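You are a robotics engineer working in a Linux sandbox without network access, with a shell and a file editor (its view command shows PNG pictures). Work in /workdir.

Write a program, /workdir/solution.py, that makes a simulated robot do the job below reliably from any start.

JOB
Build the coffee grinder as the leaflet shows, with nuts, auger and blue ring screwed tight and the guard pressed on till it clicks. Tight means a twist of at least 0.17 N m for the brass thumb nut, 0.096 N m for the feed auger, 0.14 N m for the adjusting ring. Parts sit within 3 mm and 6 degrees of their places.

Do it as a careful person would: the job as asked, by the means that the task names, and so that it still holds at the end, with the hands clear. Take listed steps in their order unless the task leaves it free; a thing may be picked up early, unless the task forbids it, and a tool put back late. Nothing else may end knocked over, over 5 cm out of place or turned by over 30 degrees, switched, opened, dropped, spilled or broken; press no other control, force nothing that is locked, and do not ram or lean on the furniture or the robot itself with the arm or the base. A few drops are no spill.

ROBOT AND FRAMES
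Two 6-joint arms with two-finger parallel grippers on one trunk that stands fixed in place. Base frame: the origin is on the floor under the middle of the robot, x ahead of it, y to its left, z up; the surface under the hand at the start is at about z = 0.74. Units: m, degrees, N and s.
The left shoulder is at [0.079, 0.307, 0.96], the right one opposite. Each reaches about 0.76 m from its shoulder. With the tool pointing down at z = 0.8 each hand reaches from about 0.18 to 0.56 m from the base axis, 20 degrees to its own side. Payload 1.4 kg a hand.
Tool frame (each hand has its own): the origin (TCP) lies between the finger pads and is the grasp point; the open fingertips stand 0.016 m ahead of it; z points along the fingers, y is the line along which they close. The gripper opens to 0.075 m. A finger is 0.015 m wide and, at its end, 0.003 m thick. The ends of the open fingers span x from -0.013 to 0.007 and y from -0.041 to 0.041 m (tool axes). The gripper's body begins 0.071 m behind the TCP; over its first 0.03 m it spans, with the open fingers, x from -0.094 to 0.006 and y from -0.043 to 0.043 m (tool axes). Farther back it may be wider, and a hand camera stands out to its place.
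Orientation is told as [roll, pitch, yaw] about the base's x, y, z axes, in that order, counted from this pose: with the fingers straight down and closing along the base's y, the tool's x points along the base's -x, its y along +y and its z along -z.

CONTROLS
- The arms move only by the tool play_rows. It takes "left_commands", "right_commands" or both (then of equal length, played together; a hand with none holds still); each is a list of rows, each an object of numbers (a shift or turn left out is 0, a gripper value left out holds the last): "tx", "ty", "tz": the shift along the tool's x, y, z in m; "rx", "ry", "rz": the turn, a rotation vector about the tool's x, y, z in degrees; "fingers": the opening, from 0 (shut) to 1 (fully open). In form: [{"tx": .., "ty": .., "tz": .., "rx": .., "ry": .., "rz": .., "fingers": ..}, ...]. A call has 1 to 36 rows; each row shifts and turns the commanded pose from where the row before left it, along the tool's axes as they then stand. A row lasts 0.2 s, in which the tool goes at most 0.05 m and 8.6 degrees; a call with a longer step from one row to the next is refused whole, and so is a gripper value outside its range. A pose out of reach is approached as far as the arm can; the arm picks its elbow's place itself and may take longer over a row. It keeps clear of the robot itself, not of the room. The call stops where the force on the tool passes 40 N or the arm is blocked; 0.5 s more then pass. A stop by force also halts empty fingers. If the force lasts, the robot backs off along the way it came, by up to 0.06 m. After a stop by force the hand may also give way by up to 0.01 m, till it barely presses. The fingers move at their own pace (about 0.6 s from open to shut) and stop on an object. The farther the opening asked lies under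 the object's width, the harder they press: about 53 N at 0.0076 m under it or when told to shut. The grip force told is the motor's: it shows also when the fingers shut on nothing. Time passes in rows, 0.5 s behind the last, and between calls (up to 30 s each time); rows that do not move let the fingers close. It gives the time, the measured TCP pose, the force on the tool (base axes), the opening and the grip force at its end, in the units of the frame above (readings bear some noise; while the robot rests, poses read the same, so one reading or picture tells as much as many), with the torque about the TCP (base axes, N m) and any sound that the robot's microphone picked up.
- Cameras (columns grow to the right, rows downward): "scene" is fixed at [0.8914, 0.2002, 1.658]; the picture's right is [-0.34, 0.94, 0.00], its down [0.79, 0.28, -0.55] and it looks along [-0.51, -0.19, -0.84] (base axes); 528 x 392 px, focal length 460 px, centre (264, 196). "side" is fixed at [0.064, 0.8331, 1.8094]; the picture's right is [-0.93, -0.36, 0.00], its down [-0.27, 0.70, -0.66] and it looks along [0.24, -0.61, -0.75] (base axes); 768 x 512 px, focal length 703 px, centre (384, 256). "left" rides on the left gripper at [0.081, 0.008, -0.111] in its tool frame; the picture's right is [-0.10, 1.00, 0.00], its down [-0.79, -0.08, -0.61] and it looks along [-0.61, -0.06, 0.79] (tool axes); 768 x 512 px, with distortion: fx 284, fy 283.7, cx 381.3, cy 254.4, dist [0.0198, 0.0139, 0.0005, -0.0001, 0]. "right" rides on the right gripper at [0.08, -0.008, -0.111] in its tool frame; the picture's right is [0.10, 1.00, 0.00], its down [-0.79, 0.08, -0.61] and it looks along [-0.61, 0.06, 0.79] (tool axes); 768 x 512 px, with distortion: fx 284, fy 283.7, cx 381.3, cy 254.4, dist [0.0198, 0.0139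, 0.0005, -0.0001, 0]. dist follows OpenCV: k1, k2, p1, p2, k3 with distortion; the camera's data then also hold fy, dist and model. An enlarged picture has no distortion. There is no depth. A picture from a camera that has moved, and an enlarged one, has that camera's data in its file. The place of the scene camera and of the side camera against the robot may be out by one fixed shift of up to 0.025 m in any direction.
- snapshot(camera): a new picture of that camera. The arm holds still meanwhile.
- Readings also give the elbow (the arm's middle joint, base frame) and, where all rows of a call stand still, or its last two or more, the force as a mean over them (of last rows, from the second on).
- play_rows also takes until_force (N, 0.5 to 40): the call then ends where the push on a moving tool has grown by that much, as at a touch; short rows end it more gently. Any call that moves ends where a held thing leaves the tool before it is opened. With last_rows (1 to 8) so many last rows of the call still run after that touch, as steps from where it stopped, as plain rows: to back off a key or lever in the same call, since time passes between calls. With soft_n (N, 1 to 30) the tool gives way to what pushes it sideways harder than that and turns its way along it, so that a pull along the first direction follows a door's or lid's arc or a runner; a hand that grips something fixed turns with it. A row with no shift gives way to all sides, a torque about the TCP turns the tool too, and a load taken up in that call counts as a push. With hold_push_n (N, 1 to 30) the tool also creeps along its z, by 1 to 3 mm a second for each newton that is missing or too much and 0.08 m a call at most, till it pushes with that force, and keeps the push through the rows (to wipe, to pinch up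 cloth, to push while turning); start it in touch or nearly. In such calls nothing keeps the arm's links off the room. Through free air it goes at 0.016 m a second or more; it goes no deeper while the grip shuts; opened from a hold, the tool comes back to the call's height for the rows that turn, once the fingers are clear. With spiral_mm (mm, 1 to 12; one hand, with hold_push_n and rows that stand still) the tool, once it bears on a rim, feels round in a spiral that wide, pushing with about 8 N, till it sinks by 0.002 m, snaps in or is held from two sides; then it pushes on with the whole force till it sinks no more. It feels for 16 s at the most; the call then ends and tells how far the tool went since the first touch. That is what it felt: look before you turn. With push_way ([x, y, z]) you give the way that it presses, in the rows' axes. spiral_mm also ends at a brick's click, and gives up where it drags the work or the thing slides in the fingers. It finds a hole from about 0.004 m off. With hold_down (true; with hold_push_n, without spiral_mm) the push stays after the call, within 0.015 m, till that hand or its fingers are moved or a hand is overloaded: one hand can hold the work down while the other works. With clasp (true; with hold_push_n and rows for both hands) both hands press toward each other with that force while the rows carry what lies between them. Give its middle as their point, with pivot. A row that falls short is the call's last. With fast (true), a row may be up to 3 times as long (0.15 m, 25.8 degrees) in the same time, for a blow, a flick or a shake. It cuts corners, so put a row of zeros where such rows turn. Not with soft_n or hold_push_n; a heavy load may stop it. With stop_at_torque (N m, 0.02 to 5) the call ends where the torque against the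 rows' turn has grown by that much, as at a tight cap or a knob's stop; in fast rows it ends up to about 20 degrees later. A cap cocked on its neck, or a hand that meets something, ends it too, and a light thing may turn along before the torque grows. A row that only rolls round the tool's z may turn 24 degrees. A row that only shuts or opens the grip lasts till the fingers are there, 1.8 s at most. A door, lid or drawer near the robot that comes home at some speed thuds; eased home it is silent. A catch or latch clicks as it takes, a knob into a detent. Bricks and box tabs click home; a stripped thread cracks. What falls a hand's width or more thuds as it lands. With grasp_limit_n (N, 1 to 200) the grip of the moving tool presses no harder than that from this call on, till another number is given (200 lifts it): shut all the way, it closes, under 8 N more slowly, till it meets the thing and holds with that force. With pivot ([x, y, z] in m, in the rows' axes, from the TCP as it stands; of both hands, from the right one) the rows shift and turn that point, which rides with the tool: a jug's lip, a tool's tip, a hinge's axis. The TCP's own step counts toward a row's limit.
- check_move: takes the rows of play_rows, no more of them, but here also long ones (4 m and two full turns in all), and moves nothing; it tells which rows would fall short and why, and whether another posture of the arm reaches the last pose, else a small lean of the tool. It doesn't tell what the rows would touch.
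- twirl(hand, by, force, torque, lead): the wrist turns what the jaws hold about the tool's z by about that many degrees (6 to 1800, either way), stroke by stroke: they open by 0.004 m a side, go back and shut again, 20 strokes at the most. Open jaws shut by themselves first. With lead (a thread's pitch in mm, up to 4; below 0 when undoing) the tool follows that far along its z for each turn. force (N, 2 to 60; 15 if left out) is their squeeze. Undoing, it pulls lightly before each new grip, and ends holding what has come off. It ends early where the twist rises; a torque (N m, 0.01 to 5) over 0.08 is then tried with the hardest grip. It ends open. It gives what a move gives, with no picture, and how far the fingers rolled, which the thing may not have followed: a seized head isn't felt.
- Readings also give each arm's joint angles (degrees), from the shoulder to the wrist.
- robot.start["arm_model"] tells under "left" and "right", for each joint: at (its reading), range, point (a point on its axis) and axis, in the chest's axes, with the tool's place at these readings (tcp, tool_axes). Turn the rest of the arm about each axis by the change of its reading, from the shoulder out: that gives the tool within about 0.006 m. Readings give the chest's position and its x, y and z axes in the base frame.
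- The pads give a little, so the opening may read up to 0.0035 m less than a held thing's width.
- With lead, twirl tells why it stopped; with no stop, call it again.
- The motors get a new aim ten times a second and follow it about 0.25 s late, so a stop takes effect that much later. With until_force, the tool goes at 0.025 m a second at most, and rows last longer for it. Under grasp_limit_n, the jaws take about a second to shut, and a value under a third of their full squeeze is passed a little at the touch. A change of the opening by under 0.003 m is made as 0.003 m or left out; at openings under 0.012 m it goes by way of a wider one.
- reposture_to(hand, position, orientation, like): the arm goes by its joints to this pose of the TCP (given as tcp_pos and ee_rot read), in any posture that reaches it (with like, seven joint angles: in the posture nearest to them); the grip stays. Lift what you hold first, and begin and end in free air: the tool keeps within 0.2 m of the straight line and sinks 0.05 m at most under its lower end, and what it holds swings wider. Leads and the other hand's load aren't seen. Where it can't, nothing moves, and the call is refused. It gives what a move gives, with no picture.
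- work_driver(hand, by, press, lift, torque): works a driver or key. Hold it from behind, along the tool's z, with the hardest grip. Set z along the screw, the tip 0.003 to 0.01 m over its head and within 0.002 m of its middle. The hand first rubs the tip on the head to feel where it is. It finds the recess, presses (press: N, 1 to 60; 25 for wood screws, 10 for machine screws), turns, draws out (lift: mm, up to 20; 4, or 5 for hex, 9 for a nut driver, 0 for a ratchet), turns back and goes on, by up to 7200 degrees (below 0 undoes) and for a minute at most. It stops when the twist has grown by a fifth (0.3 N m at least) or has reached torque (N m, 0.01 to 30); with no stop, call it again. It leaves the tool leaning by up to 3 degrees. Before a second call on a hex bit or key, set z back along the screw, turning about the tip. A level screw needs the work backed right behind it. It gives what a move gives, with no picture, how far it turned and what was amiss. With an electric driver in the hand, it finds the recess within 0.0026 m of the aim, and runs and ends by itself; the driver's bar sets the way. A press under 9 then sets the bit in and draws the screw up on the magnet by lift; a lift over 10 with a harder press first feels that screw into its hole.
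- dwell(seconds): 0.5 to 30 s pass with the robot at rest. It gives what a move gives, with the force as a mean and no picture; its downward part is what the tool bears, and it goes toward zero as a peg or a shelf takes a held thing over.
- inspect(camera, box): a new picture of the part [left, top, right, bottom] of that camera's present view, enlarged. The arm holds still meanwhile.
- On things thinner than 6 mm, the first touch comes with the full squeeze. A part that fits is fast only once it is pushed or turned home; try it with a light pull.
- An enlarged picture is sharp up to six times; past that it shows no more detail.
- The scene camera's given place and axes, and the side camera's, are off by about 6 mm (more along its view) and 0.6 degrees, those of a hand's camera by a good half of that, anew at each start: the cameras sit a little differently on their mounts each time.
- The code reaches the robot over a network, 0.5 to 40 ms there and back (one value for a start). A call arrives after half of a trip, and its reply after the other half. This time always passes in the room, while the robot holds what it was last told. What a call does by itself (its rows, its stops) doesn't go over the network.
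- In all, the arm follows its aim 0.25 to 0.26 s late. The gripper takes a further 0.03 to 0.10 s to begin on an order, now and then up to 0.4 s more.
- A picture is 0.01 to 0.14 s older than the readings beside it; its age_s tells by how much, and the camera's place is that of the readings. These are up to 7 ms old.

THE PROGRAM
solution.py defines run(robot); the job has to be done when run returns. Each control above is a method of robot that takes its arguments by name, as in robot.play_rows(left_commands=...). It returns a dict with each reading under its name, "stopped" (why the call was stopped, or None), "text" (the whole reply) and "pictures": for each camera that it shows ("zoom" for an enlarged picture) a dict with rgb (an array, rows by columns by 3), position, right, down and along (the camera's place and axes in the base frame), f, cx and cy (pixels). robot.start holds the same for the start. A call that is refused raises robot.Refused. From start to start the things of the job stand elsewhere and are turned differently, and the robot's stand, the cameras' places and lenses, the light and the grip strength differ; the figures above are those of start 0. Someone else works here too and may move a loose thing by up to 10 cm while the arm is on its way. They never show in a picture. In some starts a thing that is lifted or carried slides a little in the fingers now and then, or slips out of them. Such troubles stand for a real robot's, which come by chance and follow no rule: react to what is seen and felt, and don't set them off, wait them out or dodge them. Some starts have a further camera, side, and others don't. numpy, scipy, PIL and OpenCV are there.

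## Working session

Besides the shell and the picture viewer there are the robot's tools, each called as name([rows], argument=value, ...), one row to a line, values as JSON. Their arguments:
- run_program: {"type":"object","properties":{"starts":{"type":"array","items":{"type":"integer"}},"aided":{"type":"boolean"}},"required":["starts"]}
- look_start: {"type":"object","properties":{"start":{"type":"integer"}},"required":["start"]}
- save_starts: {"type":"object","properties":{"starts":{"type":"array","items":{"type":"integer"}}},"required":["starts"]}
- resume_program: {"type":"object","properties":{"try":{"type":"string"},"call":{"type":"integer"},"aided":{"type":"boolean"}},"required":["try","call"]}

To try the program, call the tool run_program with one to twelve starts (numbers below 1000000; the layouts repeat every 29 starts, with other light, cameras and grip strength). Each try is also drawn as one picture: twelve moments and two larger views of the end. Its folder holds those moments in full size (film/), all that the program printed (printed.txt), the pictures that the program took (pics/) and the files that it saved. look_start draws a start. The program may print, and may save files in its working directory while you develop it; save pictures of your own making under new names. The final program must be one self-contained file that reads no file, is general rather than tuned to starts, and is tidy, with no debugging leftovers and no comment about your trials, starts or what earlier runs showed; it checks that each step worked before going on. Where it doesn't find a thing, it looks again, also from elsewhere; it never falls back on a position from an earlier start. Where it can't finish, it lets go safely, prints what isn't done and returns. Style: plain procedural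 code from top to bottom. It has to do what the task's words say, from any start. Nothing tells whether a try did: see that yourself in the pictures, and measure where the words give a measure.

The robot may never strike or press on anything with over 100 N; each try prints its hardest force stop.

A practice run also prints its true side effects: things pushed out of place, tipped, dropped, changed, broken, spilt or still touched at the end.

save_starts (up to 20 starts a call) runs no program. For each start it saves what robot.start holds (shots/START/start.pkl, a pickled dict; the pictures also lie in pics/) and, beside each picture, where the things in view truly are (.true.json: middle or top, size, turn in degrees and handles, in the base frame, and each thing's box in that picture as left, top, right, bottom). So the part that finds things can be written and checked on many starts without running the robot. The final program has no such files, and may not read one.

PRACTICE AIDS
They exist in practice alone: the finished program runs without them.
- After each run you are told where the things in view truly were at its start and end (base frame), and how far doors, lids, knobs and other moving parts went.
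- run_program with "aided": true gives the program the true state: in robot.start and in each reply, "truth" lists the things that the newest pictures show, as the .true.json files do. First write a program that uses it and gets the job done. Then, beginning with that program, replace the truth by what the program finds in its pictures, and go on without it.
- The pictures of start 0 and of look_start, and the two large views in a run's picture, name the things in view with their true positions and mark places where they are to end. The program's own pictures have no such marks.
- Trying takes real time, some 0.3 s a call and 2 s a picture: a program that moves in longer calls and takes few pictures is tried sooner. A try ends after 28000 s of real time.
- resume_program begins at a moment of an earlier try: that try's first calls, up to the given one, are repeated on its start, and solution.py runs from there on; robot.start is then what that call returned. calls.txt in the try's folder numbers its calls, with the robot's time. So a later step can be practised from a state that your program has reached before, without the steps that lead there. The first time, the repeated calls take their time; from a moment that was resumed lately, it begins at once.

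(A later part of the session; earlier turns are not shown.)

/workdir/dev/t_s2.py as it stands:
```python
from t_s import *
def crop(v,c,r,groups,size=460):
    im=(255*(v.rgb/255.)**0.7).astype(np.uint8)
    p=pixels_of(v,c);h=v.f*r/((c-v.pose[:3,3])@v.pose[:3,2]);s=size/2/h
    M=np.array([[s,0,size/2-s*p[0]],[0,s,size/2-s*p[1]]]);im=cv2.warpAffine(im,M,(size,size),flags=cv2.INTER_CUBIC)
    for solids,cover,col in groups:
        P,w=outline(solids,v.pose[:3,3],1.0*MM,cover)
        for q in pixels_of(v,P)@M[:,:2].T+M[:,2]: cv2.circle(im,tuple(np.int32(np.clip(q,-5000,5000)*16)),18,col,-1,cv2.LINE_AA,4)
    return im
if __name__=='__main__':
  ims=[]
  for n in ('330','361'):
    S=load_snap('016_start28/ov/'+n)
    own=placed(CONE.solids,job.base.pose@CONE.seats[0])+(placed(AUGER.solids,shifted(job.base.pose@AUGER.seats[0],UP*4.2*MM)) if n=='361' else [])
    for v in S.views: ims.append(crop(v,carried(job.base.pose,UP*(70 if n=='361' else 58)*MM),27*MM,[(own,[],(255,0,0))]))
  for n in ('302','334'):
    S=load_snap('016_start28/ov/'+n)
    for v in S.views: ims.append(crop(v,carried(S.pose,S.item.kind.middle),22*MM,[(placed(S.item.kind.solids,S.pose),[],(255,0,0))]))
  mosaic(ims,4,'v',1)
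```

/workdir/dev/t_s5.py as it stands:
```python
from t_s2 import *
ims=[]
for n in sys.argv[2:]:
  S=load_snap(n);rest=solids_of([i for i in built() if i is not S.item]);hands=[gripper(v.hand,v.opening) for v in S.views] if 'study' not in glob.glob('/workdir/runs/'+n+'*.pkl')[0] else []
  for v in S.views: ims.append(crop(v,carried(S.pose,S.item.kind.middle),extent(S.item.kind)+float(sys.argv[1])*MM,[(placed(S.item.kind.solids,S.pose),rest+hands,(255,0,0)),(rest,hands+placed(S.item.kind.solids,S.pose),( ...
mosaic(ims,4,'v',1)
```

resume_program(try="017_start28", call=423, aided=true)

```text
start 28: the program ran to its end; ended at 1139 s after 270 calls; force stops 0; side effects: none; picture: runs/023_start28/film.png
truly, at the start (base frame, m): grinder base middle [0.494, 0.11, 0.779], turned -99.0 degrees; drive gear middle [0.351, 0.269, 0.757], turned -30.0 degrees; grinding chamber middle [0.521, 0.34, 0.772], turned -90.0 degrees; felt washer middle [0.431, 0.28, 0.757], turned -90.0 degrees; paddle wheel middle [0.421, 0.36, 0.759], turned -90.0 degrees; cone burr middle [0.341, 0.39, 0.764], turned -90.0 degrees; short spring middle [0.475, -0.322, 0.747], turned -139.0 degrees; short spring middle [0.355, -0.135, 0.755], turned 15.0 degrees; short spring middle [0.371, -0.308, 0.755], turned 73.0 degrees; burr carrier middle [0.521, -0.062, 0.759], turned -168.0 degrees; ring burr middle [0.493, 0.474, 0.76], turned 13.0 degrees; hopper gasket middle [0.416, -0.19, 0.753], turned -90.0 degrees; brass thumb nut middle [0.298, -0.033, 0.751], turned 61.0 degrees; brass thumb nut middle [0.563, -0.303, 0.755], turned -81.0 degrees; feed auger middle [0.304, 0.533, 0.749], turned -171.0 degrees; adjusting ring middle [0.416, -0.049, 0.756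], turned 26.0 degrees
truly, at the end (base frame, m): grinder base middle [0.494, 0.11, 0.779], turned -99.0 degrees; grinding chamber middle [0.489, 0.112, 0.792], turned -99.0 degrees; paddle wheel middle [0.494, 0.11, 0.785], turned -114.0 degrees; cone burr middle [0.494, 0.11, 0.798], turned -136.0 degrees; short spring middle [0.481, 0.146, 0.801], turned -58.0 degrees; short spring middle [0.531, 0.105, 0.801], turned 41.0 degrees; short spring middle [0.476, 0.085, 0.801], turned 102.0 degrees; burr carrier middle [0.503, 0.11, 0.806], turned -99.0 degrees; ring burr middle [0.493, 0.111, 0.81], turned -37.0 degrees; hopper gasket middle [0.416, -0.19, 0.753], turned -90.0 degrees; brass thumb nut middle [0.298, -0.033, 0.751], turned 62.0 degrees; brass thumb nut middle [0.483, 0.043, 0.779], turned -55.0 degrees; feed auger middle [0.494, 0.11, 0.818], turned 45.0 degrees; adjusting ring middle [0.493, 0.111, 0.826], turned 49.0 degrees; finger guard middle [0.516, -0.22, 0.76], turned -90.0 degrees; grinder leaflet middle [0.77, 0.093, 0.873], turned -96.0 degrees
2
629 t1024 r864 CHECKPOINT ring burr
634 t1040 r884 study adjusting ring 0.63 moved [ 1.9  2.6 -1.7] at [414.7 -42.9 754.3] tilt 1
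634 t1040 r885 take adjusting ring l c1.9 [l14 r0 y-6]->[l14 r0 y0] stop 0 w59 g[ 3.  0. 20.] to [487 113 831]
639 t1050 r895   settle 1 moves from [-2.1  2.4 -1.1] to 0.7 [ 0.7 -0.7 -0.7] [-0.06 -0.09  0.01]
640 t1051 r896   settle 0 moves from [ 0.  -0.   0.7] to 0.6 [ 0.  -0.   0.7] [0.15 0.13 0.02]
641 t1053 r899   shut F [-1.1  1.   0.1] T [ 0.01 -0.01 -0.01] open 58.3 grip 17
646 t1059 r916  held 0.60 views [0.57 0.56] grasp change [-1.3  0.1 -0.1] [-0.1   0.02  0.16] base [-0.8  0.2 -1.4] tilt 0.2 spin -0.1
648 t1070 r943   settle 2 moves from [ 3.2 -1.3 -4.7] to 0.6 [ 0.3 -0.2  1.7] [-0.46 -0.15  0.39]
651 t1073 r965   sink 10.3 went [ 0.6 -0.4 -2.6] F [-0.8  0.1  5.4] T [-0.14 -0.05  0.  ] open 58.3 grip 18
654 t1074 r977  held 0.56 views [0.51 0.58] grasp change [-1.1 -0.1  1.4] [-0.11 -1.03  0.07] base [0.6 1.8 1.3] tilt 0.3 spin -0.4
656 t1081 r1012   settle 2 moves from [ 1.2 -0.5  4.4] to 0.7 [ 0.7 -0.2  2. ] [0.07 0.68 0.01]
659 t1085 r1033   sink 10.0 went [-0.4 -0.  -4.5] F [-1.3  1.6  3.5] T [-0.09 -0.05 -0.03] open 58.3 grip 17
662 t1086 r1047  held 0.53 views [0.41 0.47] grasp change [-0.4 -0.1  0.6] [-0.44 -0.29  0.29] base [ 0.3  0.4 -0.6] tilt 0.2 spin 0.1
670 t1102 r1142   settle 8 moves from [2.4 0.1 0.3] to 1.7 [ 1.2 -0.3  0.4] [-0.69  1.4   2.35]
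671 t1103 r1149   sink 11.6 went [-0.8 -0.  -5.7] F [-1.7  1.   4.5] T [-0.11  0.07  0.  ] open 58.3 grip 18
674 t1104 r1164  held 0.60 views [0.45 0.49] grasp change [ 1.4  0.2 -1.8] [ 0.44  0.99 -0.25] base [-0.5 -1.5  0.9] tilt 0.2 spin 0.4
677 t1116 r1207   settle 3 moves from [-0.5  1.3 -5.2] to 1.0 [-0.3  0.2  0.9] [-0.87  0.01  1.71]
679 t1118 r1222   sink 11.1 went [-0.7 -0.5 -4.7] F [-0.5  1.   5. ] T [-0.14  0.11 -0.06] open 58.3 grip 18
682 t1120 r1238  held 0.49 views [0.43 0.51] grasp change [-2.3  0.1  2.9] [ 0.85 -1.23 -0.39] base [1.3 3.2 0.2] tilt 0.3 spin -0.7
683 t1130 r1266   settle 1 moves from [-0.6 -0.4 -1. ] to 0.5 [ 0.1 -0.1 -0.3] [ 0.53  0.54 -0.49]
686 t1133 r1290   sink 12.3 went [-0.1  0.1 -8.7] F [-0.5  0.5  3.2] T [-0.07 -0.03 -0.02] open 58.2 grip 17
689 t1136 r1311   let go at z 73.0 F [-1.9  0.7  0.6] T [-0.05 -0.08  0.  ] open 58.2 grip 17
693 t1138 r1320  seated adjusting ring h 5.2 sc 0.63 [0.49 0.52] [-1.   0.4  5.1] tilt 0.7 spin -120.4 | TRUE [-0.8 -1.1] z 78-94 tilt 0 yaw 148
693 t1138 r1324 CHECKPOINT adjusting ring
```

```bash
cd /workdir; cut -c1-190 runs/023_start28/printed.txt | head -84; cd dev; python3 t_s5.py 14 023_start28/ov/629 023_start28/ov/646 023_start28/ov/693
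```

```text
429 t716 r16 study short spring 0.49 moved [ 2.6  3.  -1.9] at [ 355.6 -129.1  754.3] tilt 0
429 t716 r17 take short spring l c2.0 [l19 r0 y0]->[l20 r0 y-1] stop 0 w10 g[ 4.  0. 20.] to [524 106 813]
434 t724 r30   settle 1 moves from [-0.2 -2.4  0.3] to 0.9 [-0.7  1.2 -0.3] [ 0.52 -0.35  0.01]
436 t727 r34   settle 1 moves from [ 0.1 -0.1 -1.5] to 1.0 [ 0.6 -0.5 -1.2] [ 0.13 -0.03 -0.29]
437 t728 r37   shut F [0.4 0.  0. ] T [-0.01  0.01 -0.01] open 8.5 grip 28
442 t735 r58  held 0.66 views [0.62 0.55] grasp change [-1.5  0.   0.3] [-0.38  2.24  0.33] base [-3.  -0.3 -0.7] tilt 0.7 spin 0.8
451 t750 r97   settle 8 moves from [ 0.9  0.4 -1.2] to 1.9 [ 0.8 -0.4 -1.2] [-0.4   0.18  0.82]
452 t751 r101   sink 13.2 went [ -0.7   0.4 -11.4] F [-1.7  0.6 -0.5] T [-0.01  0.    0.02] open 8.5 grip 27
456 t755 r120   on pin True [0.5, 2.4, 2.2, 1.3]
459 t758 r134   let go at z 53.8 F [-0.4 -0.3  2.6] T [0.05 0.03 0.03] open 8.5 grip 28
463 t761 r143  seated short spring h 0.7 sc 0.53 [0.59 0.54] [-0.7  0.9  0.2] tilt 0.9 spin -0.4 | TRUE [-0.8 37.3] z 54-68 tilt 0 yaw 144
463 t761 r146 CHECKPOINT short spring
467 t771 r163 study short spring 0.47 moved [ 3.4  0.3 -0.1] at [ 475.9 -316.3  747. ] tilt 0
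467 t771 r171 take short spring r c1.1 [l4 r0 y0]->[l5 r0 y-1] stop 0 w10 g[ 1.  0. 20.] to [291  51 760]
470 t782 r185   settle 0 moves from [ 0.5 -0.3  0.4] to 0.4 [ 0.5 -0.3  0.4] [ 0.07 -0.15  0.01]
474 t787 r200   settle 3 moves from [ 0.1 -0.3 -3. ] to 2.5 [ 0.  -0.3 -3.2] [ 0.03  0.93 -0.2 ]
475 t789 r205   shut F [ 1.2 -0.2  2.9] T [0.01 0.01 0.  ] open 8.9 grip 36
480 t798 r225   settle 0 moves from [-1.8 -0.6 -1.9] to 1.0 [-1.8 -0.6 -1.9] [-0.34  0.23 -0.22]
482 t801 r228   let go at z 0.4 F [-0.5 -2.3  3.4] T [ 0.02  0.03 -0.02] open 8.9 grip 37
489 t812 r246 study short spring 0.51 moved [ 0.3 -5.4 -0.1] at [294.1  47.2 746.9] tilt 0
489 t812 r247 take short spring l c1.1 [l9 r0 y1]->[l9 r0 y1] stop 0 w10 g[ 2. -0. 20.] to [475 149 814]
492 t817 r257   settle 0 moves from [-0.1 -1.2 -0.6] to 0.8 [-0.1 -1.2 -0.6] [-0.28  0.16 -0.11]
493 t818 r259   settle 0 moves from [-0.2 -0.1  0.8] to 0.6 [-0.2 -0.1  0.8] [-0.04  0.07 -0.07]
494 t820 r261   shut F [0.6 0.5 0.4] T [-0.01  0.03  0.01] open 8.9 grip 24
499 t826 r281  held 0.62 views [0.6  0.57] grasp change [ 0.3 -0.1 -4.1] [-0.07 -2.35  0.03] base [-0.4  0.1 -1.1] tilt 0.1 spin 0.2
501 t833 r297   settle 1 moves from [1.1 0.8 0.9] to 0.7 [0.7 0.1 0.8] [-0.02 -0.09  1.45]
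502 t834 r301   sink 11.2 went [-2.6  1.  -9.6] F [-1.1 -0.9  0. ] T [ 0.04  0.03 -0.01] open 8.9 grip 24
506 t838 r320   on pin True [1.4, 1.1, 1.4, 0.1]
509 t841 r335   let go at z 56.2 F [2.2 0.4 3.9] T [-0.02 -0.05  0.02] open 8.9 grip 24
513 t843 r343  seated short spring h 0.0 sc 0.61 [0.58 0.57] [-1.2  1.  -0.4] tilt 0.9 spin -0.4 | TRUE [-34.4 -19.6] z 54-68 tilt 0 yaw 41
513 t843 r345 CHECKPOINT short spring
517 t853 r361 study short spring 0.56 moved [ 3.1 -0.3 -0.1] at [ 372.6 -304.   754.8] tilt 0
517 t853 r362 take short spring r c3.1 [l24 r0 y-1]->[l25 r0 y-1] stop 0 w10 g[ 5. -0. 19.] to [464  80 812]
520 t857 r370   settle 0 moves from [ 0.4 -0.7  0.7] to 0.6 [ 0.4 -0.7  0.7] [-0.04 -0.26 -0.11]
521 t859 r372   settle 0 moves from [ 0.7 -0.1  0.7] to 0.7 [ 0.7 -0.1  0.7] [-0.05 -0.46 -0.01]
522 t860 r376   shut F [0.2 0.6 1.2] T [ 0.01  0.   -0.03] open 8.6 grip 32
528 t870 r408  held 0.44 views [0.56 0.59] grasp change [ 3.2 -0.  -4.6] [-0.01  1.69  0.01] base [-1.3 -2.6 -0.5] tilt 0.7 spin -0.7
537 t884 r452   settle 8 moves from [-0.9 -0.2 -0.8] to 2.0 [-0.6 -0.3  2.4] [-0.67  0.36  0.28]
540 t888 r464   sink 9.6 went [ 0.6  0.4 -7.6] F [0.6 0.1 0.6] T [0.   0.08 0.  ] open 8.6 grip 32
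544 t891 r484   on pin True [0.3, 3.2, 3.6, 1.1]
547 t895 r495   let go at z 56.4 F [ 0.5 -0.3 -0.1] T [ 0.    0.   -0.01] open 8.6 grip 32
551 t897 r504  seated short spring h -0.8 sc 0.29 [0.55 0.59] [-0.8  0.6 -1.2] tilt 0.5 spin -0.4 | TRUE [ 25.5 -14.2] z 54-68 tilt 0 yaw -145
551 t897 r506 CHECKPOINT short spring
555 t906 r522 study burr carrier 0.66 moved [ 0.6  2.4 -1.6] at [516.  -46.5 757.1] tilt 1
555 t906 r528 take burr carrier r c1.8 [l19 r0 y13]->[l20 r0 y12] stop 0 w52 g[ 6.  0. 24.] to [ 322 -102  772]
559 t918 r544   settle 1 moves from [-2.5 -1.8 -2.5] to 0.6 [ 0.2 -0.2 -2.1] [ 0.05 -0.06 -0.17]
562 t921 r549   settle 2 moves from [ 0.2 -0.3 -1.3] to 0.8 [-0.2 -0.6 -1. ] [-0.26  0.31  0.11]
563 t923 r552   shut F [ 0.5 -0.7 -0.7] T [0.02 0.   0.03] open 50.8 grip 17
567 t929 r567   settle 0 moves from [-0.9 -0.2  1.2] to 0.6 [-0.9 -0.2  1.2] [ 0.   -0.03 -0.02]
569 t931 r571   let go at z 6.5 F [-0.8 -0.9  0.9] T [ 0.01  0.   -0.01] open 50.8 grip 17
575 t938 r585 study burr carrier 0.71 moved [ 0.4  0.4 -0.4] at [325.3 -99.3 758.8] tilt 0
575 t938 r586 take burr carrier l c1.3 [l14 r0 y-13]->[l14 r0 y14] stop 0 w52 g[ 4.  0. 25.] to [486 116 818]
579 t946 r598   settle 0 moves from [ 0.5 -0.3 -0.5] to 0.4 [ 0.5 -0.3 -0.5] [ 0.17 -0.09 -0.12]
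580 t948 r600   settle 0 moves from [ 0.8 -0.1  1.1] to 1.0 [ 0.8 -0.1  1.1] [ 0.12 -0.14 -0.14]
581 t949 r603   shut F [-0.2  0.   0.6] T [-0.03 -0.01 -0.01] open 51.2 grip 18
586 t956 r635  held 0.64 views [0.56 0.52] grasp change [-1.2 -0.1 -0.3] [-0.18 -0.02 -0.8 ] base [ 1.7  2.6 -0.7] tilt 0.6 spin 0.1
595 t975 r698   settle 8 moves from [ 1.9 -1.6  2.3] to 1.6 [-1.5  0.8 -1.9] [0.44 0.12 0.12]
596 t976 r703   sink 13.9 went [ -3.3   1.5 -15. ] F [-3.1  1.6 -0.2] T [ 0.01 -0.05  0.01] open 51.2 grip 17
599 t979 r720   let go at z 55.3 F [ 2.4 -0.3  1. ] T [0.04 0.06 0.  ] open 51.2 grip 17
603 t981 r730  seated burr carrier h 0.3 sc 0.65 [0.49 0.45] [-0.9  0.1 -0.1] tilt 0.6 spin -120.4 | TRUE [-0.3  8.1] z 55-78 tilt 0 yaw 0
603 t981 r733 CHECKPOINT burr carrier
607 t993 r751 study ring burr 0.51 moved [-0.4 -0.4  4.1] at [487.2 477.4 760.8] tilt 0
607 t993 r751 take ring burr l c2.1 [l14 r0 y1]->[l14 r0 y0] stop 11 w43 g[ 5. -0. 26.] to [489 114 822]
611 t999 r762   settle 1 moves from [2.  0.  1.7] to 0.4 [ 0.3 -0.2 -1.1] [-0.03 -0.   -0.51]
612 t1000 r763   settle 0 moves from [ 0.9 -0.4  0.6] to 0.7 [ 0.9 -0.4  0.6] [-0.11 -0.18  0.03]
613 t1002 r767   shut F [ 0.4 -0.4  1.9] T [0.03 0.06 0.02] open 41.8 grip 18
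617 t1006 r783  held 0.65 views [0.58 0.59] grasp change [-1.  -0.1 -1.5] [-0.03  0.36  0.04] base [-0.4 -1.1 -0.6] tilt 0.3 spin 0.2
619 t1015 r803   settle 1 moves from [ 2.9 -0.2  2.5] to 0.8 [ 0.7 -0.3  1.2] [-0.35 -0.12  1.39]
622 t1018 r827   sink 10.8 went [-0.8 -0.1 -6.2] F [0.5 0.1 3.5] T [-0.09  0.05 -0.04] open 41.8 grip 18
625 t1022 r850   let go at z 74.6 F [ 2.1 -1.1  2.2] T [0.   0.05 0.01] open 41.8 grip 17
629 t1024 r861  seated ring burr h -1.0 sc 0.62 [0.57 0.57] [-0.8 -0.  -1.1] tilt 0.1 spin -120.4 | TRUE [-0.8 -1.1] z 58-81 tilt 0 yaw 62
629 t1024 r864 CHECKPOINT ring burr
634 t1040 r884 study adjusting ring 0.63 moved [ 1.9  2.6 -1.7] at [414.7 -42.9 754.3] tilt 1
634 t1040 r885 take adjusting ring l c1.9 [l14 r0 y-6]->[l14 r0 y0] stop 0 w59 g[ 3.  0. 20.] to [487 113 831]
639 t1050 r895   settle 1 moves from [-2.1  2.4 -1.1] to 0.7 [ 0.7 -0.7 -0.7] [-0.06 -0.09  0.01]
640 t1051 r896   settle 0 moves from [ 0.  -0.   0.7] to 0.6 [ 0.  -0.   0.7] [0.15 0.13 0.02]
641 t1053 r899   shut F [-1.1  1.   0.1] T [ 0.01 -0.01 -0.01] open 58.3 grip 17
646 t1059 r916  held 0.60 views [0.57 0.56] grasp change [-1.3  0.1 -0.1] [-0.1   0.02  0.16] base [-0.8  0.2 -1.4] tilt 0.2 spin -0.1
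648 t1070 r943   settle 2 moves from [ 3.2 -1.3 -4.7] to 0.6 [ 0.3 -0.2  1.7] [-0.46 -0.15  0.39]
651 t1073 r965   sink 10.3 went [ 0.6 -0.4 -2.6] F [-0.8  0.1  5.4] T [-0.14 -0.05  0.  ] open 58.3 grip 18
654 t1074 r977  held 0.56 views [0.51 0.58] grasp change [-1.1 -0.1  1.4] [-0.11 -1.03  0.07] base [0.6 1.8 1.3] tilt 0.3 spin -0.4
656 t1081 r1012   settle 2 moves from [ 1.2 -0.5  4.4] to 0.7 [ 0.7 -0.2  2. ] [0.07 0.68 0.01]
659 t1085 r1033   sink 10.0 went [-0.4 -0.  -4.5] F [-1.3  1.6  3.5] T [-0.09 -0.05 -0.03] open 58.3 grip 17
662 t1086 r1047  held 0.53 views [0.41 0.47] grasp change [-0.4 -0.1  0.6] [-0.44 -0.29  0.29] base [ 0.3  0.4 -0.6] tilt 0.2 spin 0.1
```

View /workdir/pics/v.png

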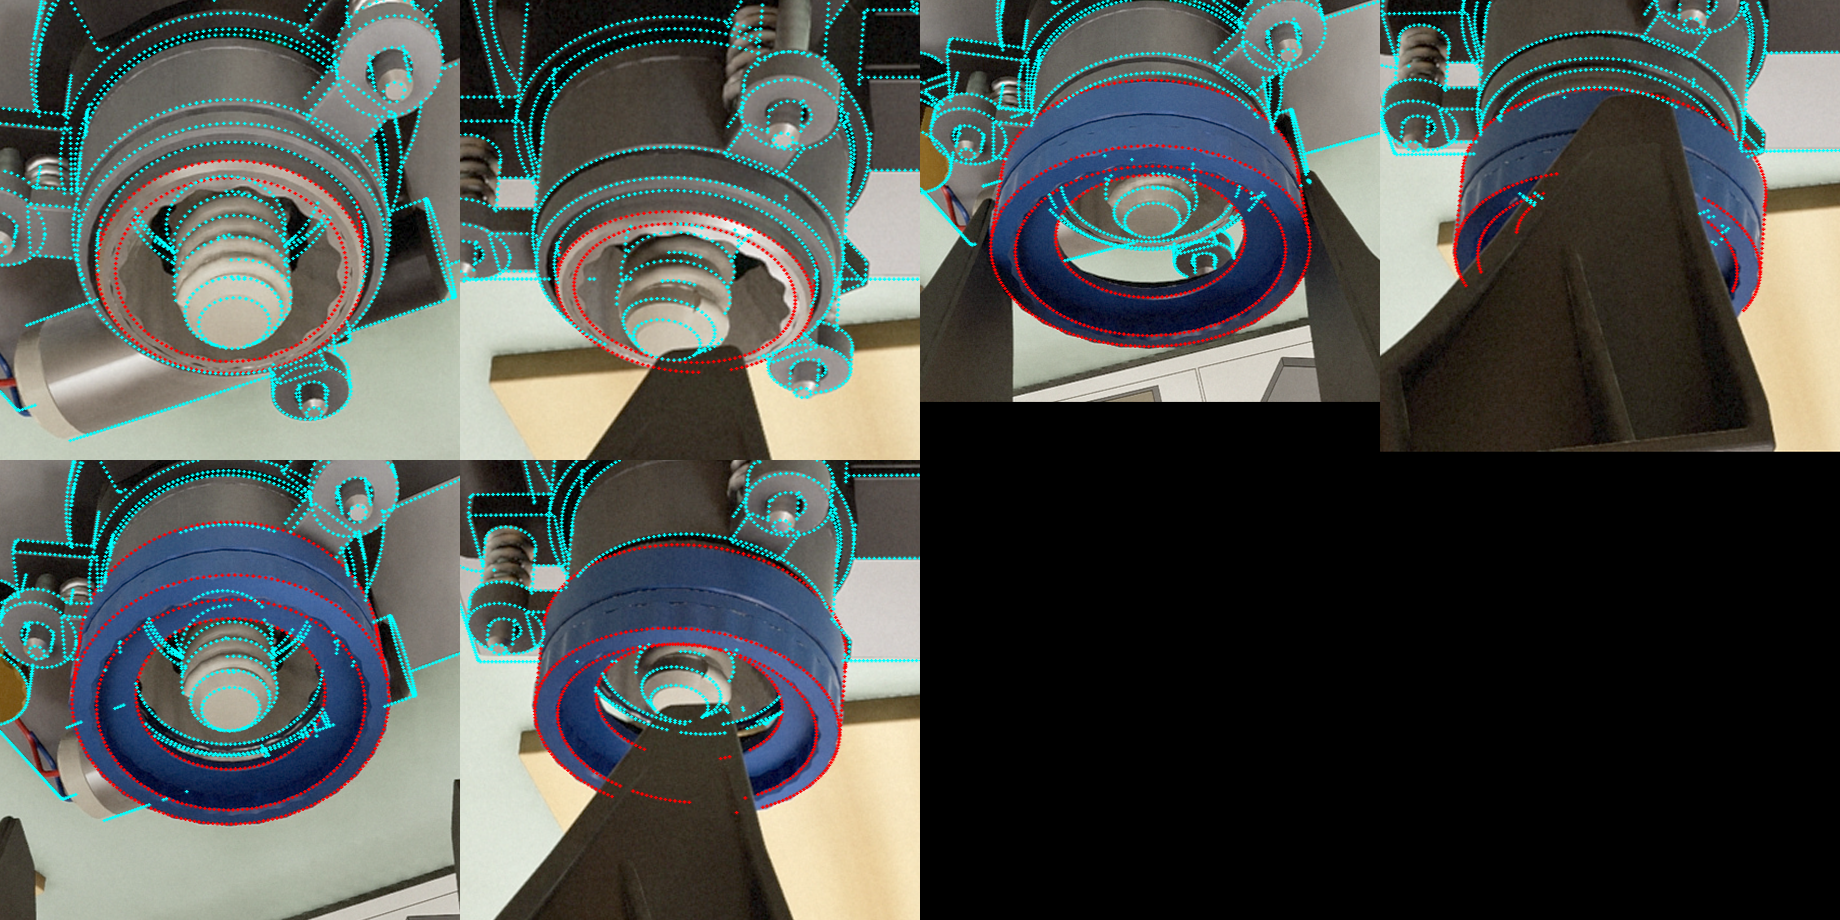

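```bash
cd /workdir; ls; ls src dev; wc -l src/*; cat dev/build.py
```

```text
dev
pics
runs
shots
solution.py
src
start0
tool_layouts.py
dev:
ba.py
build.py
cache
devkit.py
ed.py
fitk.py
fitk2.py
fitk3.py
kin0.py
lib0.py
lib1.py
lm.pkl
logs.py
meas.py
mock.py
mv.py
ov.py
plot.py
rd.py
sfm.py
sol.py
src_old
starts.json
surveys.py
t_abs.py
t_abs2.py
t_b.py
t_b2.py
t_c.py
t_cal.py
t_cl.py
t_d1.py
t_d2.py
t_d3.py
t_d4.py
t_e.py
t_f.py
t_f2.py
t_f3.py
t_f4.py
t_flex.py
t_gba.py
t_k.py
t_lag.py
t_lay.py
t_lm.py
t_m.py
t_o.py
t_p.py
t_p2.py
t_q.py
t_s.py
t_s2.py
t_s3.py
t_s4.py
t_s5.py
t_s6.py
t_st.py
t_sv.py
t_v.py
t_v2.py
t_w.py
tri.py
vis0.py
x1.py
x2.py
x3.py
x4.py
x5.py

src:
00_head.py
10_geom.py
20_arm.py
25_move.py
30_cam.py
32_solid.py
34_fit.py
36_parts.py
40_calib.py
42_find.py
50_plan.py
60_look.py
70_work.py
80_job.py
   49 src/00_head.py
   92 src/10_geom.py
  106 src/20_arm.py
  124 src/25_move.py
   53 src/30_cam.py
  159 src/32_solid.py
  106 src/34_fit.py
   92 src/36_parts.py
   97 src/40_calib.py
  338 src/42_find.py
  251 src/50_plan.py
  191 src/60_look.py
  231 src/70_work.py
   52 src/80_job.py
 1941 total
import sys,glob
src=''.join(open(f).read() for f in sorted(glob.glob('/workdir/src/*.py')))
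open('/workdir/dev/sol.py','w').write(src)
if len(sys.argv)>1:
    extra=''.join('\n'+open('/workdir/dev/'+a).read() for a in sys.argv[1:] if a!='final')
    open('/workdir/solution.py','w').write(src.rstrip('\n')+'\n'+extra)
```

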